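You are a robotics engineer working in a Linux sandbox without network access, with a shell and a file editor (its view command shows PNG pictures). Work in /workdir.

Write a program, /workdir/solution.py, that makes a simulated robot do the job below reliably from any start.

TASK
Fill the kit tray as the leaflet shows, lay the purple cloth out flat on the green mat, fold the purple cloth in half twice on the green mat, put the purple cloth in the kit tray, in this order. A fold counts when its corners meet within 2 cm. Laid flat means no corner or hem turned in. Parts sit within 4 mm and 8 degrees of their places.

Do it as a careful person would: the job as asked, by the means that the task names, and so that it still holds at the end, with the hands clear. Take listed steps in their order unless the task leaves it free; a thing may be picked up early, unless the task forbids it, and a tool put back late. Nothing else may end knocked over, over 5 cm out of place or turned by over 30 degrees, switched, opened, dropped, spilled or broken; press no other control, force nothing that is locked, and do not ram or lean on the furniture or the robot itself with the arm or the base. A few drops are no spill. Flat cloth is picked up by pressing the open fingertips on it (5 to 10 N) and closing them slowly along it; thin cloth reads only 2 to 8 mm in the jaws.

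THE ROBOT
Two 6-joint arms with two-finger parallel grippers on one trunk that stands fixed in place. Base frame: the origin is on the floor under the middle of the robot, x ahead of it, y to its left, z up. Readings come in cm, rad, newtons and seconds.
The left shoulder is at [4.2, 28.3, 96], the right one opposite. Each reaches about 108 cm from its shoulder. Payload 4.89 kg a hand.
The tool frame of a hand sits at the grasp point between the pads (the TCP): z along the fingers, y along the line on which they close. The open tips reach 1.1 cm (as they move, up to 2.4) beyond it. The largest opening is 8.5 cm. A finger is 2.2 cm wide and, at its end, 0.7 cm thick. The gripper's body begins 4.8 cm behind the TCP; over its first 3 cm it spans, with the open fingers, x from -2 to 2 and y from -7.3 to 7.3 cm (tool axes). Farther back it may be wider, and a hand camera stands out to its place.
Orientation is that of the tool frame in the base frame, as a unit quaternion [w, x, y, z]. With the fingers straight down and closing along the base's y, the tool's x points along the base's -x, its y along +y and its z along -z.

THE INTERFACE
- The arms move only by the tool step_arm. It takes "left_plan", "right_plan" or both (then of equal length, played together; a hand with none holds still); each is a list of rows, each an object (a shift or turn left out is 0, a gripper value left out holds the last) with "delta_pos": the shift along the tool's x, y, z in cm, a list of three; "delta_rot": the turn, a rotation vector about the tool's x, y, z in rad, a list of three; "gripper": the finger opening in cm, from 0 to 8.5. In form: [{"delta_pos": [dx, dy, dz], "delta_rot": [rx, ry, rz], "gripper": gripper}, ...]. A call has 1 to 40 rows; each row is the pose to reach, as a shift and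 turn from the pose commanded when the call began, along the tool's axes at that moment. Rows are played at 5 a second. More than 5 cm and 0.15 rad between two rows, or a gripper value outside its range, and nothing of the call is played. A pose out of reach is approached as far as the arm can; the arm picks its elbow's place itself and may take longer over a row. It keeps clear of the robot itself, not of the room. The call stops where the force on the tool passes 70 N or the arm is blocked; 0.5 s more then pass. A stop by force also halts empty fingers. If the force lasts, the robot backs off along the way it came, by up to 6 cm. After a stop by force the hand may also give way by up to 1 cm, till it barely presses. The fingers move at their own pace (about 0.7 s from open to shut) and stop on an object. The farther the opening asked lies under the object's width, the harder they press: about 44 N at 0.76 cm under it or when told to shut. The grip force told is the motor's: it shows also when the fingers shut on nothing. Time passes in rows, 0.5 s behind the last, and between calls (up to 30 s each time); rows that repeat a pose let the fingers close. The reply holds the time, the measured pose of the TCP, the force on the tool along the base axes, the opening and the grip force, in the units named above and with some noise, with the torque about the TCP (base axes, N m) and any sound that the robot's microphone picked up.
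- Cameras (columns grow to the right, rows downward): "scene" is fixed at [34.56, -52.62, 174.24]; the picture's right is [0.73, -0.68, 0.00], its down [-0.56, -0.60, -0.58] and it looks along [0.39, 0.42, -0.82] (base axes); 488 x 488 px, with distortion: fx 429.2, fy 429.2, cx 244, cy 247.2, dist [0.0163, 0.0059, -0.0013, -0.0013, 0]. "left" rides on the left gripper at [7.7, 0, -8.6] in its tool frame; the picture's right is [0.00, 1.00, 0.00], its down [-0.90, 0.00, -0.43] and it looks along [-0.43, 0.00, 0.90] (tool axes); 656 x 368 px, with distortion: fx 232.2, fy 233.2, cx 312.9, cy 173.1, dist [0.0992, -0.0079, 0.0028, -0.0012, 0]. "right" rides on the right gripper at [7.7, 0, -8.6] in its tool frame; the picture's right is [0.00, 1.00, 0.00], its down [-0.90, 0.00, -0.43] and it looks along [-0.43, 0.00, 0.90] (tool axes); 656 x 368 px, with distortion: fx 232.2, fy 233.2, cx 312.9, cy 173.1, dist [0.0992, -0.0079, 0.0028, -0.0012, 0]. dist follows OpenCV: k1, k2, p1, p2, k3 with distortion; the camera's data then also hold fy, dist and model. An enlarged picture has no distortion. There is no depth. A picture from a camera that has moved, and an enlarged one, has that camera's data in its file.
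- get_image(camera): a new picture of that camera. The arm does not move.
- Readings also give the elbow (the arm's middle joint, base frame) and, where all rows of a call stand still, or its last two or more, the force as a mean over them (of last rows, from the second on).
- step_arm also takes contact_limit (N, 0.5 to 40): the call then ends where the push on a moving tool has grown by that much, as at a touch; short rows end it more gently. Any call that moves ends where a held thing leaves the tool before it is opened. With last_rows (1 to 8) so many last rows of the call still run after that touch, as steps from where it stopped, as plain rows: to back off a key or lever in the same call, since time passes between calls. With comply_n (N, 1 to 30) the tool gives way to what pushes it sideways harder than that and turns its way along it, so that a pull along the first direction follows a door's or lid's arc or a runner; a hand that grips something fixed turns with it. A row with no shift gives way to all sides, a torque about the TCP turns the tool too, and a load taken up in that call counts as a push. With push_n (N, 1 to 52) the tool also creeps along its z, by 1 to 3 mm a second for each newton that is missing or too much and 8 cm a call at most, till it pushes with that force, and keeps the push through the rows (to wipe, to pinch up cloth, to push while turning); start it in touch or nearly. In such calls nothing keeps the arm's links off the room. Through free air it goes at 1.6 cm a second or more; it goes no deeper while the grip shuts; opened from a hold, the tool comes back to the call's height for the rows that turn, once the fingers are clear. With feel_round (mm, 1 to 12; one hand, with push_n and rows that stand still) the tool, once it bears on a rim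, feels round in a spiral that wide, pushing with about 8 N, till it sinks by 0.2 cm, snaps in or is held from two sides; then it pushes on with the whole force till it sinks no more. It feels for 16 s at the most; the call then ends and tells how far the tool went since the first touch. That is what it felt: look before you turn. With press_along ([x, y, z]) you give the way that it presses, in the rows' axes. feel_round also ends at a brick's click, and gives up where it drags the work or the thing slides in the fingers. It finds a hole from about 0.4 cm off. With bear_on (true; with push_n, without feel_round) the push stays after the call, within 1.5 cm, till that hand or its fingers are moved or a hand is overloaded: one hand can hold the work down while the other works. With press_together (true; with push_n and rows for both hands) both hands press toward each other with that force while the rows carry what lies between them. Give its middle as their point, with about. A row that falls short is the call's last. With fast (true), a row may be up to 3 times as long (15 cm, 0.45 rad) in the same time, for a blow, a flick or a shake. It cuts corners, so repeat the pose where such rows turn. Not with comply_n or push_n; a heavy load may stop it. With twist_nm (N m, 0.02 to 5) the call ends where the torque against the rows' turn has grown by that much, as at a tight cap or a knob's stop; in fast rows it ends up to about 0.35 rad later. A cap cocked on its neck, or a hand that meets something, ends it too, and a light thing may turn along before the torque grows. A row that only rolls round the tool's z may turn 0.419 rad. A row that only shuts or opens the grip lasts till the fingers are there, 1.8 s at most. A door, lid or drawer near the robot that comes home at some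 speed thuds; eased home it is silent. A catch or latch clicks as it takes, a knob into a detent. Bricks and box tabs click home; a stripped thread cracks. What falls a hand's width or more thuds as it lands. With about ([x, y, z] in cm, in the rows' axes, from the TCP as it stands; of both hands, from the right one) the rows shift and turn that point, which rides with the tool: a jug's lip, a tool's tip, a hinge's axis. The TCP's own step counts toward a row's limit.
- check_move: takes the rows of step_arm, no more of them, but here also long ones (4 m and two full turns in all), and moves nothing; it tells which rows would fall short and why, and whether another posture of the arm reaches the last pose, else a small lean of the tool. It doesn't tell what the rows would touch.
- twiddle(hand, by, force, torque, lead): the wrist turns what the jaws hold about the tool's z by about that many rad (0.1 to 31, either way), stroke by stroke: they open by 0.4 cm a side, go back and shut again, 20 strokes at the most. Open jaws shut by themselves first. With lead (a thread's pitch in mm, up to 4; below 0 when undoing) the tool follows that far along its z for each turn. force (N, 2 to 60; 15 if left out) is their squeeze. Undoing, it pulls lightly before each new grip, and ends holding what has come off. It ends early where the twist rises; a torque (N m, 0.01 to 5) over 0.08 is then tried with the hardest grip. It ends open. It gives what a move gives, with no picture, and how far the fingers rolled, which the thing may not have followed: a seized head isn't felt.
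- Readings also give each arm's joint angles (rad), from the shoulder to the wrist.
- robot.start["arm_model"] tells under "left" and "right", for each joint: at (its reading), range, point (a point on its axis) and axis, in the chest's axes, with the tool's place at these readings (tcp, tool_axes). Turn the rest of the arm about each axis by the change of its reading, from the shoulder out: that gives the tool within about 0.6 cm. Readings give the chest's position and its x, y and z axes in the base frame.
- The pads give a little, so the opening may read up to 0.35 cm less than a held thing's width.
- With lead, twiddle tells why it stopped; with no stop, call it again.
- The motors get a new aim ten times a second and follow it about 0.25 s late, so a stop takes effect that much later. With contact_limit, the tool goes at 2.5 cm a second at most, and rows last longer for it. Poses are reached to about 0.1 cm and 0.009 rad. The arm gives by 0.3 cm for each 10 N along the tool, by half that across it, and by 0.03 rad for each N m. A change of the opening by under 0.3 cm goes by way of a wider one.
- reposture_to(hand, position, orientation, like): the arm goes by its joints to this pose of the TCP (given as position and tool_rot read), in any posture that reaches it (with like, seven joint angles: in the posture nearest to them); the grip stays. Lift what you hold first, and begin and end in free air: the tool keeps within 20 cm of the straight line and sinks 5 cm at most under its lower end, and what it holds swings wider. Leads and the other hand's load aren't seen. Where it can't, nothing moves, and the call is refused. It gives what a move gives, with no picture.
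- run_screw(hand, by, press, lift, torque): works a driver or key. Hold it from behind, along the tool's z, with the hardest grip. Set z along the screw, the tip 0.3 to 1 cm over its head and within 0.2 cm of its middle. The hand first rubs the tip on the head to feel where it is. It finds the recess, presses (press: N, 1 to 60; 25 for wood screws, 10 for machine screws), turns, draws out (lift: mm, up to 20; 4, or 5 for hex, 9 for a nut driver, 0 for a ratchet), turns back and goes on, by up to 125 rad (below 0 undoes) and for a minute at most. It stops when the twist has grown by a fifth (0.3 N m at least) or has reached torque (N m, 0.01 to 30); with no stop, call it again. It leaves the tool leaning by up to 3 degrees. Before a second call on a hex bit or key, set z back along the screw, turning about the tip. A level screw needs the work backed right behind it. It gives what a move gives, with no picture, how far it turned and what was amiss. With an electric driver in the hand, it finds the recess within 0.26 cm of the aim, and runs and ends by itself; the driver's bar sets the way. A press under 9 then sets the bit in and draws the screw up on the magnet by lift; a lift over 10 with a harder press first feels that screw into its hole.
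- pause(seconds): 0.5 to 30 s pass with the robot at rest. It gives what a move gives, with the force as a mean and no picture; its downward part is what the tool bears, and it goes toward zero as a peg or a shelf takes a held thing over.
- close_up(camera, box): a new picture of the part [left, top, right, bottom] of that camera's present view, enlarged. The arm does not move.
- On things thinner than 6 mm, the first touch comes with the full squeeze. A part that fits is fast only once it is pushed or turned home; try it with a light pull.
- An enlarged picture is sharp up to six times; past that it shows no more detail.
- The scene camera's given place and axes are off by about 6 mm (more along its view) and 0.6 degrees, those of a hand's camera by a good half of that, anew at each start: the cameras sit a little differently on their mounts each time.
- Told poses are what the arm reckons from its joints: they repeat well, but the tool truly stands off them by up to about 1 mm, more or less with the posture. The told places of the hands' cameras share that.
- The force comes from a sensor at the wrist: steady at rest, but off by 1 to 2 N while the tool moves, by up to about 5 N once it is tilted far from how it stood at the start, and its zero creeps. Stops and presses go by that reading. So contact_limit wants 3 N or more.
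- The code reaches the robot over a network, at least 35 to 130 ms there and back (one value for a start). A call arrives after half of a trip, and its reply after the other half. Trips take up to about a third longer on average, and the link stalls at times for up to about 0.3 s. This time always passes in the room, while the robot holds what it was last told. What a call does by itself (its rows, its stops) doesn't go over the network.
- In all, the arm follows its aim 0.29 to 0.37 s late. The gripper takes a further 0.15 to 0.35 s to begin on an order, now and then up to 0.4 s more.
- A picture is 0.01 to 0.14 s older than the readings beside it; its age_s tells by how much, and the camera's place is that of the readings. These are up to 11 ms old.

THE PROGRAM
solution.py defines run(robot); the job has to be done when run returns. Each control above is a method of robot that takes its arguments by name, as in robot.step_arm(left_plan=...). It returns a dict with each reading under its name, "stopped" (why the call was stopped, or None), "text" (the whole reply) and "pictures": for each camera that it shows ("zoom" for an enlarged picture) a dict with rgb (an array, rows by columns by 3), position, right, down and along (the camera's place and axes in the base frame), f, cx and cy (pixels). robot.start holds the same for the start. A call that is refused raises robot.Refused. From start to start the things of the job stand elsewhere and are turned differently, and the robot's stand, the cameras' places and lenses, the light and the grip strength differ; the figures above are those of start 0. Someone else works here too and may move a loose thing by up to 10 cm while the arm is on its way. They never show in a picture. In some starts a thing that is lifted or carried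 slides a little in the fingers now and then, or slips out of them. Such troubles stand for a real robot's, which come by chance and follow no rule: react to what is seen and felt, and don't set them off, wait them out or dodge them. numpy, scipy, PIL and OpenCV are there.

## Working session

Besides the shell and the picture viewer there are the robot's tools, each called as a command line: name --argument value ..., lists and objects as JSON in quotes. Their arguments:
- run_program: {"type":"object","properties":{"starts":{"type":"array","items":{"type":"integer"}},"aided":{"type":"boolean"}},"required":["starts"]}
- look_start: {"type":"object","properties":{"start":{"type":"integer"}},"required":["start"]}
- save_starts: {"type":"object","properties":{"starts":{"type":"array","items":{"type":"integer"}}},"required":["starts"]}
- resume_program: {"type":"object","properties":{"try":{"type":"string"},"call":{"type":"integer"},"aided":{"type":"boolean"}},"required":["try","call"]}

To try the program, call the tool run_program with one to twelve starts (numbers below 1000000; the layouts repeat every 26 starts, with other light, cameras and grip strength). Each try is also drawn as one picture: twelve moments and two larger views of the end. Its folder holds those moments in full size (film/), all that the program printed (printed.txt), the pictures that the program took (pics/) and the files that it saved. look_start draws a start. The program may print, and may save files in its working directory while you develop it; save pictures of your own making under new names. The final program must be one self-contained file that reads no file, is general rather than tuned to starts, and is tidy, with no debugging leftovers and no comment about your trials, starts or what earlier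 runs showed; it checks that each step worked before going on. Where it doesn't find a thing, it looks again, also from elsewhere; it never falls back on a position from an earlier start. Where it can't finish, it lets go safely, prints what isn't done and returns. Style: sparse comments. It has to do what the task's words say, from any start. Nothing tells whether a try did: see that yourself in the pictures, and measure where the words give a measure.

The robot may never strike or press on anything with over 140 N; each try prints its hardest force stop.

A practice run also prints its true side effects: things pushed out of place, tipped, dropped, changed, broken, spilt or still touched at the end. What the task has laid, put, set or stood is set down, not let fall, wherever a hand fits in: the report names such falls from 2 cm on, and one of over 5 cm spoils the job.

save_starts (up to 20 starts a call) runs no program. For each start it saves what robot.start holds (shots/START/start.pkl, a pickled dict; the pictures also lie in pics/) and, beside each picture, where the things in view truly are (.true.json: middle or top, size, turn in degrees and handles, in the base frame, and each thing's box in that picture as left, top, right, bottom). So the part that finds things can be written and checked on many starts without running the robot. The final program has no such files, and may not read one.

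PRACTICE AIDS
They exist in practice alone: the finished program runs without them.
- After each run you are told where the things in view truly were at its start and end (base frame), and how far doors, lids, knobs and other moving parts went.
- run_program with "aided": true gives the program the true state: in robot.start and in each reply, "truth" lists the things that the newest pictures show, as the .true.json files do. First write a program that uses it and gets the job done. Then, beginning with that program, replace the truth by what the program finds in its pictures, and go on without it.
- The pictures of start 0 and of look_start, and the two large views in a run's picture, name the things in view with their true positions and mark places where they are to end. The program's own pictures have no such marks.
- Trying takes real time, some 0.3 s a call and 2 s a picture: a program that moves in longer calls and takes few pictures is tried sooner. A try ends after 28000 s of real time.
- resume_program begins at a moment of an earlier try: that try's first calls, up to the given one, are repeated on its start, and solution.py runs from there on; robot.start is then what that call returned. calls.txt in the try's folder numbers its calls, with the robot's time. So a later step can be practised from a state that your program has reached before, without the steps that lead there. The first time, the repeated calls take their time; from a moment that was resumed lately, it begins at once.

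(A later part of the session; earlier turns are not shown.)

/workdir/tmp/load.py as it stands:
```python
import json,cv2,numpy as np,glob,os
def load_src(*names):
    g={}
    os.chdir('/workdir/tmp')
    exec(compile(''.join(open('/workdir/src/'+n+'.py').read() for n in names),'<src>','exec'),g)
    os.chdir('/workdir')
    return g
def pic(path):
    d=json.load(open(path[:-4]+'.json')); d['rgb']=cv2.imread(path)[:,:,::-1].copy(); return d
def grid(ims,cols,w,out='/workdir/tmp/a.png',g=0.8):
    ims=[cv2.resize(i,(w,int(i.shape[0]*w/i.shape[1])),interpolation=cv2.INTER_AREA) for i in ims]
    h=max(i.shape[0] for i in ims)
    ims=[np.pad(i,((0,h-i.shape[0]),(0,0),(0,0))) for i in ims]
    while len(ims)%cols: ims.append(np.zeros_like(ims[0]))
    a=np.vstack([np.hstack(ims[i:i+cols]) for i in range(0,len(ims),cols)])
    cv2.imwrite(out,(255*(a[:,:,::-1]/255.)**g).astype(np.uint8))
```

```bash
cd /workdir && cat src/cloth_act.py
```

```text
SIDE, SLIDE_INSET = 29.5, 6.0
PINCH, ONE_FOLD, TWO_FOLDS = 4.0, 0.145, 0.27


def tip_goal(tip, rot, grip=None):
    return tip - tip_offset(rot), rot, grip


def bell(excess, width):
    return np.exp(-(max(excess, 0) / width) ** 2)


def side_middle(outline, angle):
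    """The middle of the side that faces a heading."""
    corners = outline.quad()[0]
    middles = (corners + np.roll(corners, 1, 0)) / 2
    return middles[np.argmax((middles - corners.mean(0)) @ heading(angle)[:2])]


class ClothHands:
    """Looking at the cloth, pinching it up, carrying it and letting it go."""

    def __init__(self, kit):
        self.kit, self.body, self.mat, self.level, self.edge = kit, kit.body, kit.mat.foot[:2], kit.level + MAT_SIZE[2], kit.edge
        self.where = self.mat + [0, 25]
        self.random = np.random.default_rng(0)

    def tip(self, hand):
        return self.body.p(hand) + tip_offset(self.body.r(hand))

    def yaw(self, hand):
        return pose_angles(self.body.r(hand))[0]

    def carried(self, hand, tip, yaw):
        reach = self.body.reach[hand]
        rot = reach.leaning(tip, yaw, ahead=TIP, spare=1.0)
        return tip_goal(tip, down_pose(yaw, 0.95, reach.bearing(tip)) if rot is None else rot)

    def clearance(self, goals):
        return gap(*[self.body.reach[hand].spheres(*goals[hand][:2]) for hand in HANDS])

    def withdraw(self):
        body = self.body
        low = [hand for hand in HANDS if self.tip(hand)[2] < self.level + 13]
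        if low:
            body.move({hand: [self.carried(hand, at(self.tip(hand) - 4 * body.r(hand)[:, 2], self.level + 14), self.yaw(hand))[:1] + (None, None)] for hand in low}, speed=24)
        body.go("right", REST["right"], down_pose(), speed=24)

    def look(self, name="look"):
        body = self.body
        self.withdraw()
        outline = None
        for y in (None, None, -5, 45, 20):
            spot = np.array([self.mat[0] - 12, np.clip(self.where[1] if outline or y is None else y, -5, 45), self.level + 42])
            while not body.reach["left"].allows(spot, down_pose()):
                spot[0] -= 1
            body.go("left", spot, down_pose(), 8.5, speed=24)
            outline = cloth_outline(body.picture("left"), self.level + 0.1)
            if outline is not None:
                self.where = outline.centre
                if abs(np.clip(self.where[1], -5, 45) - spot[1]) < 12:
                    break
        if outline is None:
            raise Stuck("the purple cloth was not found")
        return self.look_closely("left", outline, name)

    def look_closely(self, hand, outline, name):
        body = self.body
        camera = body.close_up(hand, np.column_stack([outline.points, np.full(len(outline.points), self.level)]), 14)
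        outline = cloth_outline(camera, self.level + 0.1) or outline
        t = self.truth = truth(body, 'purple cloth')  #DBG
        self.picture = camera, outline, np.array([self.mat[0] - 2, outline.centre[1]])  #DBG
        q, off = outline.quad()  #DBG
        say(body, name, t['own_corners'], t['lies_open'], t['top_z'], 'area', round(outline.area), 'off', round(off, 2), 'sides', np.round(np.linalg.norm(q - np.roll(q, 1, 0), axis=1), 2).tolist(), 'flaws', np.round(outline.flaws(), 2).tolist(), hands=[])  #DBG
        return outline

    def note(self, name, marks=()):  #DBG
        save(name, draw_outline(*self.picture, marks=marks, own=self.truth['own_corners'], half=25))  #DBG

    def pinch_poses(self, hand, point, ridge, offs=(0, 15, -15, 30, -30, 45, -45, 60, -60), splays=(0.0,)):
        """(cost, orientation) of the ways to pinch up a ridge that runs along a heading."""
        reach, tip, found = self.body.reach[hand], at(point, self.level), []
        for off in np.radians(offs):
            for yaw in (wrap(ridge + off), wrap(ridge + off + np.pi)):
                if abs(yaw) > 2.3:
                    continue
                ahead = yaw if np.cos(yaw - reach.bearing(tip)) > 0 else yaw + np.pi
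                for splay in splays:
                    rot = reach.leaning(tip + 5 * UP, yaw, ahead + np.pi * (splay < 0), least=abs(splay), most=0.8, ahead=TIP, spare=1.0)
                    if rot is not None and reach.allows(tip - tip_offset(rot), rot) and self.kit.room(placed(hand_shape(4.5), tip - tip_offset(rot), rot)) > 0.3:
                        found.append((abs(off) + 1.5 * np.arccos(-rot[2, 2]), rot))
        return found

    def press(self, hands, force):
        body = self.body
        for hand in hands:
            free = body.force(hand)
            for _ in range(4):
                body.step(**{hand + "_plan": [{}] * 3}, push_n=force)
                if (free - body.force(hand)) @ body.r(hand)[:, 2] > 0.55 * force:
                    break

    def come_down(self, grips, opening, height=0.6):
        """Bring the fingertips over their points; False if the way is barred."""
        goals = {hand: [tip_goal(at(point, self.level + z), rot, opening) for z in (10, 4)] for hand, (point, rot) in grips.items()}
        for hand in grips:
            if np.linalg.norm(self.tip(hand)[:2] - grips[hand][0]) < 4 and self.tip(hand)[2] < self.level + 10:
                goals[hand][0] = goals[hand][1]
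        return not (self.body.move(goals, speed=24)
                    or self.body.move({hand: [tip_goal(at(point, self.level + height), rot)] for hand, (point, rot) in grips.items()}, speed=12))

    def pinch(self, grips, drift):
        """Pinch the cloth up at (point, orientation) for each hand, which drifts as it shuts; False if the way down is barred."""
        body = self.body
        if not self.come_down(grips, PINCH):
            say(body, 'barred')  #DBG
            return False
        self.press(grips, 6)
        plans = {hand + "_plan": [{"gripper": PINCH * max(1 - i / 12, 0), "delta_pos": (body.r(hand).T @ at(drift, 0) * min(i / 12, 1) + [0.03 * (i % 2) * (i < 12), 0, 0]).tolist()}
                                  for i in range(1, 16)] for hand in grips}
        if body.step(**plans, push_n=6):
            body.step(**{hand + "_plan": [{"gripper": 0.0}] for hand in grips})
        body.move({hand: [(body.p(hand) + 2 * UP, None, 0.0)] for hand in grips}, speed=6)
        say(body, 'pinched', [np.round(np.degrees([pose_angles(r)[0], np.arccos(-r[2, 2])])).tolist() for _, r in grips.values()], hands=grips)  #DBG
        return True

    def holding(self, hands=HANDS):
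        return [hand for hand in hands if 0.03 < self.body.opening(hand) < 2.0]

    def pinch_firmly(self, grips, inwards, least=None, drift=(0, 0)):
        """Pinch, and where a hand holds less than its least thickness try again a little farther in."""
        thin = list(grips)
        for deeper in (0, 0.7, 1.5):
            if not self.pinch({hand: (grips[hand][0] + deeper * inwards[hand], grips[hand][1]) for hand in thin}, drift):
                return []
            thin = [hand for hand in thin if not (least or {}).get(hand, ONE_FOLD) < self.body.opening(hand) < 2.0]
            if not thin:
                break
        return self.holding(grips)

    def carry(self, goals, **options):
        stopped = self.body.move(goals, **options)
        if stopped:  #DBG
            say(self.body, 'carry')  #DBG
        if len(self.holding(goals)) < len(goals) or (stopped and "contact_limit" not in options):
            raise Slipped

    def let_go(self, hands, opening=4.5):
        body = self.body
        if hands:
            body.step(**{hand + "_plan": [{"gripper": opening}] for hand in hands})
            body.move({hand: [(body.p(hand) - 5 * body.r(hand)[:, 2], None, None)] for hand in hands}, speed=12)

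    def draw_out(self, hand):
        """Hang the cloth from one hand and draw it out along the table."""
        side, x, lane = OUTWARD[hand], self.mat[0] - 3, self.mat[1] - (0 if hand == "left" else -6)
        yaw = np.clip(self.yaw(hand), -1.0, 1.0)
        start = self.tip(hand)
        path = [self.carried(hand, at(start, max(start[2], self.level + (20 if start[1] > self.mat[1] - 22 else 40))), self.yaw(hand))]
        path += [self.carried(hand, np.array([x, lane + side * y, self.level + z]), yaw) for y, z in ((-14, 44), (-15, 40), (-5, 32), (12, 12), (27, 1.5))]
        self.carry({hand: path}, speed=20)
        self.let_go([hand])
        self.where = np.array([x, lane + side * 10])

    def set_down(self):
        """After a mishap, put whatever still hangs from the hands back on the table."""
        body, held = self.body, self.holding()
        say(body, 'set down', held)  #DBG
        if len(held) == 2:
            middle = (self.tip("left") + self.tip("right")) / 2
            body.move({hand: [(body.p(hand) + at(self.mat - [5, 0], z) - middle, None, None) for z in (max(middle[2], self.level + 5), self.level + 3)] for hand in held}, speed=15)
            return self.let_go(held)
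        for hand in set(HANDS) - set(held):
            body.move({hand: [(body.p(hand) + 6 * UP, None, 4.5), (REST[hand], down_pose(), None)]}, speed=24)
        for hand in held:
            try:
                self.draw_out(hand)
            except Slipped:
                body.go(hand, *self.carried(hand, at(self.mat - [5, 0], self.level + 3), 0.0))
                self.let_go([hand])


class Spreader(ClothHands):
    """Opens the cloth out: whatever trails when it is drawn over the table is one of its corners."""

    def __init__(self, kit):
        super().__init__(kit)
        self.trail, self.released, self.failed = None, [], []
        self.best, self.stale, self.slides, self.rubs = 0.0, 0, 0, []

    def corner_chance(self, tip, outline):
        shape = bell(tip.angle - 1.70, 0.3) * bell(tip.close - 2.0, 0.4) * bell(1.4 - tip.angle, 0.4)
        if self.trail is None:
            return 0.6 * shape
        depths = outline.points @ self.trail
        trailing = np.clip((-tip.inward @ self.trail - 0.4) / 0.25, 0, 1) * np.clip(((tip.point @ self.trail - depths.min()) / np.ptp(depths) - 0.4) / 0.2, 0, 1)
        return 0.55 * shape + 0.45 * trailing

    def doubt(self, point):
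        return 0.6 * sum(np.linalg.norm(point - failed) < 4 for failed in self.failed)

    def usable_tips(self, outline):
        tips = [tip for tip in outline.tips if tip.point[0] > self.edge + 1.0 and (tip.point + 2.8 * tip.inward)[0] > self.edge + 2.5]
        for tip in tips:
            tip.chance, tip.grip = self.corner_chance(tip, outline), tip.point + 2.8 * tip.inward
        return tips

    def pairs(self, outline):
        """(worth, first, second) for the places, in counter-clockwise order, that may share a hem."""
        tips, found = self.usable_tips(outline), []
        couples = [(first, second) for first in tips for second in tips if first is not second]
        for tip in tips:
            for way in (1, -1):
                end = outline.straight_run(tip, way) if tip.chance > 0.4 else None
                if end is not None and end.point[0] > self.edge + 3:
                    end.chance, end.grip = 0.0, end.point + 2.0 * end.inward
                    couples.append((tip, end)[::way])
        for first, second in couples:
            length, off = np.linalg.norm(second.point - first.point), outline.between(first, second)
            if length < 12 or off.max() > 4:
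                continue
            straight, share = bell(np.abs(off).max() - 0.5, 1.2), min(length / SIDE, 1.0)
            worth = first.chance * second.chance * (1.7 * (1 - straight) + 3.0 * straight * bell(abs(length - SIDE + 0.2) - 1.2, 1.5))
            worth += max(first.chance, second.chance) * (0.4 + 0.9 * straight * share) + 0.4 * share
            worth -= 0.25 * max(length - SIDE - 2, 0) + 0.12 * off.max() + self.doubt(first.grip) + self.doubt(second.grip)
            if len(self.released) == 2 and all(min(np.linalg.norm(tip.grip - point) for point in self.released) < 7 for tip in (first, second)):
                worth -= 1.2
            found.append((worth + self.random.normal(0, 0.05), first, second))
        return sorted(found, key=lambda pair: -pair[0])

    def plan_pair(self, first, second):
        """The cheapest way to take two places with the two hands, or None."""
        best = None
        for tips, way in (((second, first), 1), ((first, second), -1)):
            swing = wrap(np.pi / 2 - angle_of(tips[0].grip - tips[1].grip))
            if abs(swing) > 1.9:
                continue
            options = []
            for hand, tip in zip(HANDS, tips):
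                poses = self.pinch_poses(hand, tip.grip, angle_of(tip.inward), splays=(0.0, 0.4, -0.4, 0.7))
                poses = [(cost + 0.5 * max(abs(pose_angles(rot)[0] + swing) - 0.8, 0), rot) for cost, rot in poses]
                options.append(sorted(poses, key=lambda pose: pose[0])[:14])
            half = np.linalg.norm(tips[0].grip - tips[1].grip) / 2
            for cost, rots in sorted(((a[0] + b[0], (a[1], b[1])) for a in options[0] for b in options[1]), key=lambda both: both[0]):
                grips = {hand: (tip.grip, rot) for hand, tip, rot in zip(HANDS, tips, rots)}
                yaws = np.clip([pose_angles(rot)[0] + swing for rot in rots], -2.0, 2.0)
                hanging = {hand: goals[0] for hand, goals in self.pair_path([(at(self.mat - [10, 0], self.level + 30), np.pi / 2, half, yaws)]).items()}
                if self.clearance({hand: tip_goal(at(point, self.level), rot) for hand, (point, rot) in grips.items()}) > 1.5 and self.clearance(hanging) > 0.5:
                    cost += 0.4 * abs(swing) + 0.3 * (way < 0)
                    if best is None or cost < best.cost:
                        square = [wrap(-OUTWARD[hand] * np.pi * (2 + way) / 4 - angle_of(tip.inward) - swing) for hand, tip in zip(HANDS, tips)]
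                        best = SimpleNamespace(cost=cost, grips=grips, way=way, yaws=yaws, square_yaws=np.clip(yaws + np.clip(square, -1.2, 1.2), -2.0, 2.0),
                                               inwards={hand: tip.inward for hand, tip in zip(HANDS, tips)})
                    break
        return best

    def pair_path(self, stations):
        """Both hands' goals for stations of (middle, heading to the left hand, half span, yaws)."""
        return {hand: [self.carried(hand, middle + OUTWARD[hand] * half * heading(angle), yaws[k]) for middle, angle, half, yaws in stations] for k, hand in enumerate(HANDS)}

    def pair_now(self):
        left, right = self.tip("left"), self.tip("right")
        return (left + right) / 2, np.pi / 2 + wrap(angle_of(left - right) - np.pi / 2), np.linalg.norm(left - right) / 2, np.array([self.yaw(hand) for hand in HANDS])

    def shake_out(self, outline):
        choices = []
        for tip in self.usable_tips(outline):
            worth = 3 * tip.chance + np.linalg.norm(tip.point - outline.centre) / 10 - 2 * self.doubt(tip.grip) + self.random.normal(0, 0.1)
            for hand in HANDS:
                choices += [(0.4 * cost + 0.2 * abs(pose_angles(rot)[0]) + 0.5 * (hand == "right") - worth, hand, tip, rot)
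                            for cost, rot in self.pinch_poses(hand, tip.grip, angle_of(tip.inward))]
        for point in [] if choices else 0.6 * outline.points[::20] + 0.4 * outline.centre:
            tip = SimpleNamespace(grip=point, inward=unit(outline.centre - point))
            if point[0] > self.edge + 2 and outline.inside(point) > 0:
                choices += [(cost + 2 * self.doubt(point) - 0.2 * outline.inside(point), hand, tip, rot) for hand in HANDS for cost, rot in self.pinch_poses(hand, point, 0.0, (0, 45, 90, -45))]
        if not choices:
            raise Stuck("the purple cloth is out of reach")
        _, hand, tip, rot = min(choices, key=lambda choice: choice[0])
        self.note('one', [tip.grip])  #DBG
        if hand == "right":
            self.body.go("left", REST["left"], down_pose(), speed=24)
        if not self.pinch_firmly({hand: (tip.grip, rot)}, {hand: tip.inward}):
            self.failed.append(tip.grip)
            return self.let_go([hand])
        self.draw_out(hand)
        self.trail, self.released, self.failed = np.array([0.0, -OUTWARD[hand]]), [], []

    def spread(self, plan):
        """Lift the cloth by two places, draw it taut between them and pull it over the table."""
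        body = self.body
        held = self.pinch_firmly(plan.grips, plan.inwards)
        if len(held) < 2:
            self.failed += [point for hand, (point, _) in plan.grips.items() if hand not in held]
            return self.let_go(HANDS)
        middle, angle, half, yaws = self.pair_now()
        half -= 0.3
        low, hang = middle + 5 * UP, at(self.mat - [10, 0], self.level + 32)
        goals = self.pair_path([(low + t * (hang - low), angle + t * (np.pi / 2 - angle), half, yaws + t * (plan.yaws - yaws)) for t in (0.33, 0.67, 1.0)])
        self.carry({hand: [(body.p(hand) + 5 * UP, None, None)] + goals[hand] for hand in HANDS}, speed=18)
        self.carry({hand: [(body.p(hand) + OUTWARD[hand] * (20 - half) * heading(np.pi / 2), None, None)] for hand in HANDS}, speed=2.5, contact_limit=4)
        half = self.pair_now()[2] - 0.4
        whole = 22.5 < 2 * half < 27
        yaws = plan.square_yaws if whole else plan.yaws
        say(body, 'taut', round(half * 2, 1), truth(body, 'purple cloth')['own_corners'], hands=[])  #DBG

        def draw(path):
            self.carry(self.pair_path([(np.array([x, self.mat[1], self.level + z]), np.pi / 2, half, yaws) for x, z in path]), speed=15)

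        edge = self.edge
        if plan.way > 0:
            end = edge + 17 if whole else next((x for x in np.arange(edge + 34, edge + 17, -1) if self.both_reach(x, half, yaws)), edge + 17)
            draw([(edge - 4.5, 31), (edge - 4.5, 20), (edge + 4.5, 9), (edge + 12.5, 4), (end, 3)])
        else:
            far = next((x for x in np.arange(edge + 34, edge + 22, -1) if self.both_reach(x, half, yaws, 30, 0.95)), edge + 22)
            if whole:
                draw([(far, 31), (far - 1, 28), (far - 7, 24.5), (edge + 5, 3)])
            else:
                draw([(far - 6, 40), (far, 36), (far - 3, 29), (far - 9, 24.5), (far - 19, 15), (edge - 5, 4), (edge, 7), (edge + 8, 3)])
        say(body, 'laid', plan.way, whole)  #DBG
        self.trail, self.released, self.failed = np.array([-plan.way, 0.0]), [self.tip(hand)[:2] for hand in HANDS], []
        self.let_go(HANDS, 5.0)
        self.where = self.mat

    def both_reach(self, x, half, yaws, height=3, most=0.65):
        return all(self.body.reach[hand].leaning(np.array([x, self.mat[1] + OUTWARD[hand] * half, self.level + height]), yaw, most=most, ahead=TIP, spare=1.0) is not None
                   for hand, yaw in zip(HANDS, yaws))

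    def slide(self, start, ahead, end, new_ahead, opening=8.0, wipe=0.0):
        """Pull the cloth along under one hand's pressed tips, turning a heading into another; then wipe on just above it."""
        body, options = self.body, []
        for hand in HANDS:
            for turned in (0, np.pi):
                yaws, reach = wrap(ahead + turned) + np.array([0, wrap(new_ahead - ahead)]), body.reach[hand]
                back = np.pi * (np.cos(yaws[1] - reach.bearing(end)) < 0)
                for lean in np.arange(0, 0.9, 0.03):
                    rots = [down_pose(yaw, lean, yaw + back) for yaw in yaws]
                    if all(reach.allows(at(point, self.level + z) - tip_offset(rot), rot, 1.0) for point, rot in zip((start, end + wipe * heading(new_ahead)[:2]), rots) for z in (0, 4)):
                        options.append((lean + 0.1 * abs(yaws[1]) + 0.05 * (hand == "right"), hand, rots))
                        break
        if not options:
            return
        _, hand, rots = min(options, key=lambda option: option[0])
        if hand == "right":
            body.go("left", REST["left"], down_pose(), speed=24)
        if self.come_down({hand: (start, rots[0])}, opening, 0.3):
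            self.press([hand], 8)
            body.go(hand, body.p(hand) + at(end - start, 0) + tip_offset(rots[0]) - tip_offset(rots[1]), rots[1], speed=5, push_n=8)
            say(body, 'slid', np.round(end - start), round(np.degrees(np.arccos(-rots[0][2, 2]))), hands=[hand])  #DBG
            if wipe:
                body.move({hand: [(body.p(hand) + 0.3 * UP + step * heading(new_ahead), None, None) for step in (0, 0, wipe)]}, speed=5)
            body.go(hand, body.p(hand) - 4 * body.r(hand)[:, 2], speed=10)
        self.released = [point + end - start for point in self.released]
        self.where = self.mat

    def centre_on_mat(self, first, second):
        """Slide the cloth by the hem between two corners, given counter-clockwise, to its place on the mat."""
        outward = angle_of(second - first) - np.pi / 2
        square, start = outward - wrap(outward, np.pi / 2), (first + second) / 2 - SLIDE_INSET * heading(outward)[:2]
        self.note('slide', [start])  #DBG
        self.slide(start, outward, self.mat - [1.0, 0] + (SIDE / 2 - SLIDE_INSET) * heading(square)[:2], square)

    def pull_in(self, outline):
        """If the cloth hangs over the table's edge and its far side is no use, slide it on."""
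        if outline.points[:, 0].min() > self.edge + 0.7:
            return False
        corners = [outline.points[np.argmax(outline.points @ [1, side])] for side in (-1, 1)]
        width, depth = np.linalg.norm(corners[0] - corners[1]), np.mean(corners, 0)[0] - self.edge
        square = abs(width - SIDE) < 1.5 and outline.area > 0.93 * width * min(depth, SIDE) and outline.quad()[1] < 2.5
        if width < 16 or depth > 31 or not (square or self.trail is None or self.trail[0] < 0):
            return False
        self.centre_on_mat(*corners)
        return True

    def on_mat(self, outline):
        return np.abs(outline.points - self.mat).max() < 17.6

    def recentre(self, outline):
        corners = outline.quad()[0]
        k = np.argmax([(corners[k - 1] + corners[k]) @ (self.mat - outline.centre) for k in range(4)])
        self.centre_on_mat(corners[k - 1], corners[k])

    def untidy_corners(self, outline):
        """(flaw, quarter of the mat, corner) of the corners that look amiss and have not been wiped yet, the worst first."""
        found = [(flaw, tuple(corner > outline.centre), corner) for flaw, corner in zip(outline.flaws(), outline.quad()[0]) if flaw > 0.55]
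        return sorted((corner for corner in found if corner[1] not in self.rubs), key=lambda corner: -corner[0])

    def is_flat(self, outline):
        return outline.area > 0.965 * SIDE ** 2 and np.abs(outline.sides() - SIDE).max() < 1.0 and outline.flaws().max() < 1.0

    def smooth_out(self, outline):
        """Draw a nearly flat cloth so that what is turned in trails and unrolls; False if that is no use."""
        corners, off = outline.quad()
        lengths = outline.sides()
        if outline.area < 0.78 * SIDE ** 2 or off > 3 or lengths.min() < 22 or lengths.max() > SIDE + 2:
            return False
        short = [SIDE - lengths[np.argsort(np.abs(corners - np.roll(corners, 1, 0))[:, axis])[2:]].min() for axis in (0, 1)]
        untidy = self.untidy_corners(outline)
        if self.rubs[-1:] in (["near"], ["left"]):
            self.rubs.append("back")
            self.recentre(outline)
        elif not self.is_flat(outline) and self.rubs.count("near") < 1 + (short[0] > 1.2):
            self.rubs.append("near")
            way = angle_of(side_middle(outline, np.pi) - side_middle(outline, 0))
            start = side_middle(outline, np.pi) - 7 * heading(way)[:2]
            self.slide(start, way, np.array([self.edge + 2.5, self.mat[1]]), np.pi)
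        elif short[1] > 1.2 and "left" not in self.rubs:
            self.rubs.append("left")
            start = side_middle(outline, np.pi / 2) - [0, 4]
            self.slide(start, np.pi / 2, start + [0, 11], np.pi / 2)
        elif untidy and outline.area > 0.93 * SIDE ** 2:
            _, quarter, corner = untidy[0]
            self.rubs.append(quarter)
            way = angle_of(corner - outline.centre)
            start = corner - (4.0 + max(-outline.inside(corner), 0)) * heading(way)[:2]
            self.slide(start, way, start + (1.0 if self.is_flat(outline) else 2.5) * heading(way)[:2], way, 1.0, np.linalg.norm(corner - start))
        else:
            return False
        log('   rub', ["'corner'" if isinstance(r, tuple) else r for r in self.rubs], np.round(short, 1), np.round(outline.flaws(), 1))  #DBG
        return True

    def open_further(self, outline):
        """One step toward a flat cloth."""
        if self.slides < 2 and self.pull_in(outline):
            self.slides += 1
            self.rubs += ["back"] * len(self.rubs[-1:])
            return
        self.slides = 0
        if self.smooth_out(outline):
            return
        self.best, self.stale, self.rubs = max(self.best, outline.area), 0 if outline.area > self.best + 25 else self.stale + 1, []
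        choice = None
        if self.stale < 4 and (self.trail is not None or outline.area > 0.6 * SIDE ** 2):
            for worth, first, second in self.pairs(outline)[:6]:
                plan = self.plan_pair(first, second) if choice is None or worth > choice[0] else None
                log('   pair', round(worth, 2), np.round([first.chance, second.chance], 2), np.round(first.point), np.round(second.point), plan and round(plan.cost, 2))  #DBG
                if plan is not None and worth - 0.25 * plan.cost > (0.2 if choice is None else choice[0]):
                    choice = worth - 0.25 * plan.cost, plan
        if choice is None:
            self.best, self.stale = 0.0, 0
            self.shake_out(outline)
        else:
            self.note('two' + '-+'[choice[1].way > 0], [point for point, _ in choice[1].grips.values()])  #DBG
            self.spread(choice[1])
```

```bash
cd /workdir && cat src/cloth_see.py src/dbg.py && cat tmp/t18.py
```

```text
def purple_mask(rgb):
    r, g, b = np.moveaxis(smooth(rgb) + 4, -1, 0)
    mask = cv2.morphologyEx(((b > 1.19 * g) & (r > g) & (b - g > 8)).astype(np.uint8), cv2.MORPH_OPEN, np.ones((3, 3), np.uint8))
    return cv2.morphologyEx(mask, cv2.MORPH_CLOSE, np.ones((3, 3), np.uint8))


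class Outline:
    """The cloth's outline on the table, counter-clockwise, with its salient points."""

    def __init__(self, points):
        if cv2.contourArea(points.astype(np.float32), oriented=True) < 0:
            points = points[::-1]
        run = np.concatenate([[0], np.cumsum(np.linalg.norm(np.diff(points, axis=0, append=points[:1]), axis=1))])
        even = np.arange(0, run[-1], 0.1)
        self.points = np.column_stack([np.interp(even, run[:-1], points[:, k], period=run[-1]) for k in (0, 1)])
        contour = self.points.astype(np.float32)
        moments = cv2.moments(contour)
        self.area = moments["m00"]
        self.centre = np.array([moments["m10"], moments["m01"]]) / self.area
        self.tips = self.find_tips()

    def find_tips(self):
        def sides(span):
            back, ahead = np.roll(self.points, span, 0) - self.points, np.roll(self.points, -span, 0) - self.points
            return np.arctan2(ahead[:, 1], ahead[:, 0]), np.arctan2(back[:, 1], back[:, 0])

        def opening(span):
            ahead, back = sides(span)
            return (back - ahead) % (2 * np.pi)

        wide, close = opening(40), opening(12)
        sharp = 0.6 * wide + 0.4 * close
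        tips = []
        for i in np.flatnonzero((sharp == minimum_filter1d(sharp, 71, mode="wrap")) & (sharp < 2.65)):
            tips.append(SimpleNamespace(index=i, point=self.points[i], angle=wide[i], close=close[i], inward=heading(sides(40)[0][i] + wide[i] / 2)[:2]))
        return tips

    def between(self, first, second):
        """How far the outline from one tip to the next lies outside their chord, point by point."""
        part = np.roll(self.points, -first.index, 0)[:(second.index - first.index) % len(self.points)]
        along = unit(second.point - first.point)
        return (part - first.point) @ np.array([along[1], -along[0]])

    def straight_run(self, tip, way):
        """A place shortly before the end of the straight side that leaves a tip, or None if it is short."""
        order = (tip.index + way * np.arange(min(320, len(self.points) // 2))) % len(self.points)
        part, count = self.points[order], 30
        for count in range(30, len(part), 5):
            along = unit(part[count] - part[10])
            if np.abs((part[10:count] - part[10]) @ np.array([along[1], -along[0]])).max() > 0.8:
                break
        if count < 160:
            return None
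        along = way * unit(part[count - 25] - part[count - 60])
        return SimpleNamespace(index=order[count - 35], point=part[count - 35], inward=np.array([-along[1], along[0]]))

    def inside(self, point):
        return cv2.pointPolygonTest(self.points.astype(np.float32), (float(point[0]), float(point[1])), True)

    def quad(self):
        """Corners of the four straight sides that fit best, and the outline's largest step off them."""
        corners = cv2.boxPoints(cv2.minAreaRect(self.points.astype(np.float32))).astype(float)
        if cv2.contourArea(corners.astype(np.float32), oriented=True) < 0:
            corners = corners[::-1]
        for _ in range(3):
            along = np.array([unit(v) for v in np.roll(corners, -1, 0) - corners])
            off = np.abs(np.einsum("nkj,kj->nk", self.points[:, None] - corners, along[:, ::-1] * [1, -1]))
            lines = []
            for k in range(4):
                near = self.points[off.argmin(1) == k]
                if len(near) < 20:
                    return corners, np.inf
                lines.append(cv2.fitLine(near.astype(np.float32), cv2.DIST_HUBER, 0.2, 0.01, 0.01).ravel().astype(float))
            for k in range(4):
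                a, b = lines[k - 1], lines[k]
                steps = np.linalg.lstsq(np.column_stack([a[:2], -b[:2]]), b[2:] - a[2:], rcond=None)[0]
                corners[k] = a[2:] + steps[0] * a[:2]
        return corners, off.min(1).max()

    def sides(self):
        corners = self.quad()[0]
        return np.linalg.norm(corners - np.roll(corners, 1, 0), axis=1)

    def flaws(self):
        """For each corner of the quad, how far the outline near it strays from the straight sides."""
        corners = self.quad()[0]
        across = np.array([unit(v) for v in np.roll(corners, -1, 0) - corners])[:, ::-1] * [1, -1]
        off = np.abs(np.einsum("nkj,kj->nk", self.points[:, None] - corners, across)).min(1)
        apart = np.linalg.norm(self.points[:, None] - corners, axis=-1)
        return np.array([max(off[apart.argmin(1) == k].max(initial=0), 0.7 * apart[:, k].min()) for k in range(4)])


def cloth_outline(camera, level):
    mask = purple_mask(camera.rgb)
    contours = cv2.findContours(mask, cv2.RETR_EXTERNAL, cv2.CHAIN_APPROX_NONE)[0]
    if not contours:
        return None
    pixels = max(contours, key=cv2.contourArea)[:, 0].astype(float)
    if len(pixels) < 60:
        return None
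    outline = Outline(camera.on_level(gaussian_filter1d(pixels, 1.2, axis=0, mode="wrap"), level)[:, :2])
    return outline if outline.area > 30 else None

import time
T0 = time.time()
LOG = open('log.txt', 'w')
def truth(b, name):
    t = b.last['truth'] if b.last and any(x['name'] == name for x in b.last['truth']) else b.state['truth']
    return [x for x in t if x['name'] == name][0]
def log(*a):
    print(*a, file=LOG, flush=True)
def say(b, *a, hands=HANDS):
    s = b.state
    log(f"[{time.time()-T0:5.0f}|{s['time_s']:5.0f}]", *a, ('| STOP ' + s['stopped'].replace('out of reach, approached as far as the arm can', 'short').replace('the force on the tool changed by as much as was asked', 'touch').replace('stopped in ', '').split('; the commanded')[0][:130]) if s['stopped'] else '', *[f"| {h[0]} p{np.round(s[h+'_position'],1).tolist()} F{s[h+'_contact_force']} o{s[h+'_opening']} g{s[h+'_grip_force']}" for h in hands])
def zoom_at(b, cam, point, half):
    c = SCENE[0] if cam == 'scene' else b.picture(cam)
    px = c.project(point)
    rad = half * c.matrix[0, 0] / np.linalg.norm(point - c.position)
    h, w = c.rgb.shape[:2]
    x0 = np.clip(px[0] - rad, 0, max(w - 2 * rad, 0)); y0 = np.clip(px[1] - rad, 0, max(h - 2 * rad, 0))
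    b.last = b.robot.close_up(camera=cam, box=[int(v) for v in (x0, y0, min(x0 + 2 * rad, w), min(y0 + 2 * rad, h))])
    return Camera(b.last['pictures']['zoom'])
def ortho(c, centre, half, step=0.1, z=74.3):
    xs = centre[0] + np.arange(half, -half, -step); ys = centre[1] + np.arange(half, -half, -step)
    P = np.stack([*np.meshgrid(xs, ys, indexing='ij'), np.full((len(xs), len(ys)), z)], -1)
    px = c.project(P).astype(np.float32)
    return np.clip(cv2.remap(c.rgb, px[..., 0], px[..., 1], cv2.INTER_LINEAR), 0, 255).astype(np.uint8)
COUNT = [0]
def save(name, rgb):
    COUNT[0] += 1
    cv2.imwrite(f'v{COUNT[0]:02d}_{name}.png', np.ascontiguousarray(np.clip(rgb[:, :, ::-1], 0, 255).astype(np.uint8)))

ARM_MODEL = {'left': {'at': [0.12741, 0.29671, 0.0, 1.6146, 1.91236, 1.57115, 0.12741], 'range': [[-2.96706, 2.96706], [-1.65806, 1.95477], [0.0, 0.0], [0.03491, 2.86234], [-1.15192, 4.76475], [-2.96706, 2.96706], [-3.05433, 3.05433]], 'point': [[6.0, 42.0, 0.0], [4.25, 28.31, 0.0], [4.25, 28.31, 0.0], [18.24, 39.73, 40.64], [54.89, 35.03, 27.55], [53.28, 22.44, 27.55], [63.21, 21.17, 17.56]], 'axis': [[0.0, 0.0, -1.0], [0.127, 0.9919, 0.0], [0.0, 0.0, 0.0], [0.127, 0.9919, 0.0], [-0.127, -0.9919, 0.0], [0.9919, -0.127, 0.001], [-0.001, -0.0002, 1.0]], 'slides': [False, False, False, False, False, False, False], 'tcp': [63.22, 21.17, 3.36], 'tool_axes': [[-1.0, 0.0, -0.001], [0.0, 1.0, 0.0002], [0.001, 0.0002, -1.0]]}, 'right': {'at': [0.15324, 0.1789, 0.0, 1.77203, 1.95058, 1.57045, 0.15359], 'range': [[-2.96706, 2.96706], [-1.65806, 1.95477], [0.0, 0.0], [0.03491, 2.86234], [-1.15192, 4.76475], [-2.96706, 2.96706], [-3.05433, 3.05433]], 'point': [[6.0, -42.0, 0.0], [3.89, -28.36, 0.0], [3.89, -28.36, 0.0], [13.37, -40.15, 41.82], [49.34, -34.6, 27.28], [47.41, -22.05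, 27.28], [57.28, -20.52, 17.28]], 'axis': [[0.0, 0.0, 1.0], [-0.1526, 0.9883, 0.0], [0.0, 0.0, 0.0], [-0.1526, 0.9883, 0.0], [0.1526, -0.9883, 0.0], [-0.9883, -0.1526, 0.0004], [-0.0004, 0.0002, -1.0]], 'slides': [False, False, False, False, False, False, False], 'tcp': [57.28, -20.52, 3.07], 'tool_axes': [[-1.0, 0.0004, 0.0004], [0.0004, 1.0, 0.0002], [-0.0004, 0.0002, -1.0]]}}
SCENE = []
def prepare(robot):
    SCENE.append(Camera((robot.start if 'scene' in robot.start.get('pictures', {}) else robot.get_image(camera='scene'))['pictures']['scene']))
    if 'arm_model' not in robot.start:
        log('no arm model', list(robot.start))
        robot.start['arm_model'] = ARM_MODEL
    if 'left_position' not in robot.start:
        robot.start.update(robot.pause(seconds=0.5))
def draw_outline(c, o, centre, marks=(), own=(), half=30):
    im = ortho(c, centre, half)
    f = lambda p: (int((centre[1] + half - p[1]) * 10), int((centre[0] + half - p[0]) * 10))
    if o is not None:
        for p in o.points[::6]: cv2.circle(im, f(p), 0, (255, 255, 255), -1)
        for t in o.tips:
            cv2.line(im, f(t.point), f(t.point + 2 * t.inward), (255, 0, 0), 2)
            cv2.putText(im, '%d/%d' % (np.degrees(t.angle), np.degrees(t.close)), f(t.point - 2.0 * t.inward + [0, 3]), 0, 0.6, (255, 255, 255), 2)
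        cv2.putText(im, 'area %d' % o.area, (5, im.shape[0] - 8), 0, 0.8, (255, 255, 255), 2)
    for p in own: cv2.circle(im, f(p), 8, (255, 255, 0), 2)
    for p in marks: cv2.circle(im, f(p), 7, (0, 255, 255), -1)
    return im

def variant():
    import os
    for k in range(100):
        try:
            os.mkdir(f'/workdir/tmp/var/{k}'); log('variant', k); return k
        except FileExistsError:
            pass


NAMES = {'tray': 'kit tray', 'block': 'foam block', 'blue': 'blue spray bottle', 'green': 'green refill bottle', 'yellow': 'yellow swab tube', 'red': 'red lens brush'}
def versus(b, name, place):
    t = [x for x in (b.last or {}).get('truth', []) if x['name'] == NAMES[name] and 'centre' in x]
    s = f"{name} at {np.round(place.foot, 2).tolist()} yaw {np.degrees(place.yaw):.1f} tilt {np.degrees(np.arccos(min(1, place.axes[2, 2]))):.1f}" + ''.join(f" {k} {getattr(place, k):.2f}" for k in ('score', 'support') if hasattr(place, k))
    if t:
        t = t[0]
        s += f" | err {np.round(place([0, 0, t['size'][2] / 2]) - t['centre'], 2).tolist()} true tilt {t['tilt']}" + (f" yaw err {np.degrees(wrap(place.yaw - np.radians(t['yaw']))):.1f}" if name in ('tray', 'block') else '')
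    return s

def dump_state(b, kit):
    import pickle
    pickle.dump((b.gains, b.fixes, kit.mat.foot, kit.mat.axes, kit.edge, {n: (p.foot, p.axes) for n, p in kit.places.items()}, (kit.home.foot, kit.home.axes)), open('state.pkl', 'wb'))
LIMIT = 3300
import sys,pickle; sys.path.insert(0,'/workdir/tmp')
from load import *
g=load_src('base','dbg','see','find','kit','cloth_see','cloth_act','fold'); globals().update(g)
st=pickle.load(open('shots/0/start.pkl','rb'))
class R:
    start=st
    def __init__(s): s.n=0
class FB(Body):
    def play(s,paths,**o):
        paths=s.even(paths); n=max(len(r) for r in paths.values())
        for i in range(n):
            for h,rows in paths.items():
                p,r,gr=rows[i]
                if not s.reach[h].allows(p,r): s.bad.append(('reach',h,np.round(p)))
                q=Rotation.from_matrix(r).as_quat(); s.state[h+'_position']=p; s.state[h+'_tool_rot']=[q[3],*q[:3]]
            s.gap=min(s.gap,gap(*[s.reach[h].spheres(s.p(h),s.r(h)) for h in HANDS]))
            s.room=min(s.room,*[s.kit.room(s.reach[h].spheres(s.p(h),s.r(h))[8:]) for h in HANDS])
            if 'contact_limit' in o: break
    def step(s,**a): s.state.update(left_opening=0.3,right_opening=0.3,stopped=None)
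g['save']=g['log']=lambda *a:None; g['zoom_at']=lambda *a:SimpleNamespace(rgb=0); g['say']=lambda *a,**k:None; g['truth']=lambda *a:{'own_corners':0}
Kit.locate=lambda s,n:s.places[n]
Folder.note=lambda *a:None
import plan
def rect(c,w,h,a=0.0):
    q=(box_corners(np.array([w,h,0]))[:4]@turn(a*UP).T)[:,:2]+c
    return Outline(np.vstack([np.linspace(q[k-1],q[k],50)[:-1] for k in range(4)]))
for s in range(26):
    plan.out=[]; k=plan.layout(s); k.places['tray']=k.aside(k.places['tray'])
    for n in ('block',*PARTS): k.places[n]=k.target(n)
    b=FB(R()); b.bad=[]; b.kit=k; k.body=b; w=Folder(k); m=w.mat; res=[]
    for step in range(3):
        b.gap=b.room=99; w.withdraw(); b.go('left',[m[0]-18,m[1],116],down_pose())
        if step==0: w.fold_once(rect(m+[2,1],29.4,29.4,0.05))
        if step==1: w.fold_again(rect(np.array([w.edge+12,m[1]]),14.5,29.6,0.03))
        if step==2: w.stow(rect(w.where-[5,0],15,15))
        w.withdraw(); res.append((round(b.gap,1),round(b.room,1)))
    print(s,m,[(float(a),float(c)) for a,c in res],b.bad[:3])
```

```bash
cd /workdir && ls runs/050_start23 runs/050_start23/* | head -60; cat runs/050_start23/log.txt; cat tmp/mm.py; cat tmp/load.py; sed -n 1,40p tmp/plan.py
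```

```text
runs/050_start23/calls.txt
runs/050_start23/film.png
runs/050_start23/log.txt
runs/050_start23/printed.txt
runs/050_start23/solution.py
runs/050_start23/state.pkl
runs/050_start23/v01_turned.png
runs/050_start23/v02_overhang.png
runs/050_start23/v03_open.png
runs/050_start23/v04_end.png

runs/050_start23:
calls.txt
film
film.png
log.txt
pics
printed.txt
solution.py
state.pkl
v01_turned.png
v02_overhang.png
v03_open.png
v04_end.png

runs/050_start23/film:
00_474s.png
01_474s.png
02_478s.png
03_478s.png
04_478s.png
05_504s.png
06_504s.png
07_531s.png
08_531s.png
09_531s.png
10_538s.png
11_538s.png

runs/050_start23/pics:
318_scene.json
318_scene.png
321_left.json
321_left.png
322_zoom.json
322_zoom.png
332_left.json
332_left.png
333_zoom.json
333_zoom.png
344_left.json
344_left.png
345_zoom.json
345_zoom.png
348_zoom.json
348_zoom.png
356_left.json
356_left.png
357_zoom.json
357_zoom.png
resumed 042_start23 478.0
[    5|  480] look [[65.3, 1.9, 74.5], [65.7, 31.2, 74.3], [66.3, 31.8, 74.3], [65.4, 2.0, 74.4]] 0.5 75.5 area 448 off 0.33 sides [29.91, 14.99, 29.74, 14.98] flaws [0.22, 0.26, 0.32, 0.33] 
[   20|  490] slid [ 6. -8.] 0  | l p[79.1, 8.5, 75.6] F[-0.8, 2.4, 7.7] o8.0 g2.9
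[   27|  497] look [[93.3, 0.4, 74.5], [64.3, 1.8, 74.4], [63.8, 2.4, 74.3], [93.1, 0.3, 74.3]] 0.51 75.3 area 437 off 0.41 sides [14.9, 29.58, 14.75, 29.56] flaws [0.41, 0.19, 0.16, 0.14] 
[   43|  507] slid [-7. -0.] 0  | l p[63.4, 8.6, 75.6] F[3.5, 0.4, 8.5] o8.0 g3.0
[   51|  512] look [[87.4, 1.3, 74.5], [59.3, 1.1, 71.8], [59.5, 1.5, 71.3], [87.2, 1.2, 74.4]] 0.5 74.9 area 416 off 0.71 sides [28.02, 14.91, 28.52, 14.6] flaws [0.18, 0.73, 0.16, 0.13] 
free {'left': np.float64(27.489881723431882), 'right': np.float64(27.39757613749721)} last 1.6500000000000021 clear 4.076003447675742 4.078471619203
[   55|  518] before clamp | STOP left hand short: row 27 (row 27: joint 4 at its end (1 is at the shoulder); short by 0.9 cm and 0.035 rad) | l p[51.5, 16.8, 85.5] F[1.2, -1.6, 0.1] o7.53 g0.1 | r p[51.4, 0.5, 84.6] F[-1.6, -0.4, 0.4] o7.53 g0.0
[   56|  520] at clamp | STOP left hand short: row 2 (row 2: joint 4 at its end (1 is at the shoulder); short by 0.8 cm and 0.017 rad) | l p[52.0, 16.6, 84.8] F[1.2, -1.5, 0.3] o7.53 g0.1 | r p[52.2, 0.8, 83.4] F[-1.4, -0.7, 0.8] o7.53 g0.1
[   59|  523] clamped [[87.4, 1.3, 74.5], [59.3, 1.1, 71.8], [59.5, 1.5, 71.3], [87.2, 1.2, 74.4]]  | l p[52.4, 16.4, 84.5] F[1.2, -1.6, 0.1] o0.0 g34.2 | r p[53.5, 1.2, 80.9] F[-1.6, -0.5, 0.0] o0.0 g32.6
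[   60|  524] carry | STOP left hand short: row 1 (row 1: joint 4 at its end (1 is at the shoulder); short by 0.8 cm and 0.017 rad) | l p[52.9, 16.1, 83.9] F[1.7, -1.8, -0.6] o0.0 g33.9 | r p[54.1, 1.4, 80.1] F[-1.8, -0.4, 0.1] o0.0 g32.3
[   72|  537] look [[87.4, 1.3, 74.5], [59.3, 1.1, 71.8], [59.5, 1.5, 71.3], [87.2, 1.2, 74.4]] 0.5 74.9 area 416 off 0.57 sides [14.83, 28.57, 14.65, 27.98] flaws [0.59, 0.15, 0.12, 0.28] 
import sys,cv2,numpy as np,glob,os
# usage: mm.py out cols cellw file...
out,cols,w=sys.argv[1],int(sys.argv[2]),int(sys.argv[3])
ims=[]
for f in sys.argv[4:]:
    im=cv2.imread(f)
    if im is None: continue
    g=float(os.environ.get('G',0.75))
    im=(255*(im/255.)**g).astype(np.uint8)
    im=cv2.resize(im,(w,int(im.shape[0]*w/im.shape[1])),interpolation=cv2.INTER_AREA)
    cv2.putText(im,os.path.basename(f)[:-4],(3,14),0,0.5,(0,255,255),1)
    ims.append(im)
rows=[]
for i in range(0,len(ims),cols):
    r=ims[i:i+cols]; h=max(x.shape[0] for x in r)
    r=[np.pad(x,((0,h-x.shape[0]),(0,0),(0,0))) for x in r]
    while len(r)<cols: r.append(np.zeros((h,w,3),np.uint8))
    rows.append(np.hstack(r))
cv2.imwrite(out,np.vstack(rows))
import json,cv2,numpy as np,glob,os
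def load_src(*names):
    g={}
    os.chdir('/workdir/tmp')
    exec(compile(''.join(open('/workdir/src/'+n+'.py').read() for n in names),'<src>','exec'),g)
    os.chdir('/workdir')
    return g
def pic(path):
    d=json.load(open(path[:-4]+'.json')); d['rgb']=cv2.imread(path)[:,:,::-1].copy(); return d
def grid(ims,cols,w,out='/workdir/tmp/a.png',g=0.8):
    ims=[cv2.resize(i,(w,int(i.shape[0]*w/i.shape[1])),interpolation=cv2.INTER_AREA) for i in ims]
    h=max(i.shape[0] for i in ims)
    ims=[np.pad(i,((0,h-i.shape[0]),(0,0),(0,0))) for i in ims]
    while len(ims)%cols: ims.append(np.zeros_like(ims[0]))
    a=np.vstack([np.hstack(ims[i:i+cols]) for i in range(0,len(ims),cols)])
    cv2.imwrite(out,(255*(a[:,:,::-1]/255.)**g).astype(np.uint8))
import sys,pickle,time; sys.path.insert(0,'/workdir/tmp')
from load import *
g=load_src('base','dbg','see','find','kit'); globals().update(g)
np.set_printoptions(precision=1,suppress=True,linewidth=170)
def layout(s):
    T={}
    for f in glob.glob(f'shots/{s}/pics/*.true.json'):
        for x in json.load(open(f))['things']: T[x['name']+('_top' if 'top' in x else '')]=x
    st=pickle.load(open(f'shots/{s}/start.pkl','rb'))
    b=Body(SimpleNamespace(start=st)); m=np.array(T['green mat_top']['top'])
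    k=Kit(b,Place(m-[0,0,.2]),m[0]-20.5)
    for n,full in NAMES.items(): k.places[n]=Place(at(T[full]['centre'],74),np.radians(T[full]['yaw']) if n in('tray','block') else 0.0)
    k.places['tray']=resting(k.places['tray'],k.mat)
    def mv(goal):
        tray=k.places['tray']; p=k.wall_grip(tray,goal); out.append(f"tray{(goal.foot-tray.foot)[:2]} wall{tray.local(p[0][0])[:2]} lean{np.degrees(np.arccos(-p[0][1][2,2])):.0f} n{len(p)}"+(f" sw{np.degrees(pose_angles(p[2][1])[0]-pose_angles(p[0][1])[0]):.0f}" if len(p)>2 else '')); k.note('tray',resting(goal,k.mat))
    k.move_tray=mv; k.locate=lambda n,o=():k.places[n]
    return k
def pack(k,n):
    for _ in range(3):
        g=k.direct_grip(n,k.places[n])
        if g: 
            if g.cost>0: out.append(f'{n}:{g.cost:.1f}')
            break
        g,st=k.staging(n,k.places[n]); out.append(f"{n} stage{(st.foot-k.places[n].foot)[:2]} {np.degrees(wrap(st.yaw-k.places[n].yaw)):.0f}° lean{np.degrees(g.lean):.0f} c{g.cost:.1f}"); k.places[n]=st
    k.places[n]=k.target(n); k.packed.append(n)
if __name__=='__main__':
  for s in range(26):
    out=[]; k=layout(s); t=time.time(); home=k.places['tray']
    try:
        k.ready_tray(); pack(k,'block')
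        while k.loose(): pack(k,min(k.loose(), key=lambda name: min([grip.cost for grip in k.grips(name, k.places[name])] + [50])))
        k.clear_mat(); k.move_tray(home)
    except Stuck as e: out.append('STUCK '+str(e))
    print(s,' | '.join(out),round(time.time()-t,1))
```

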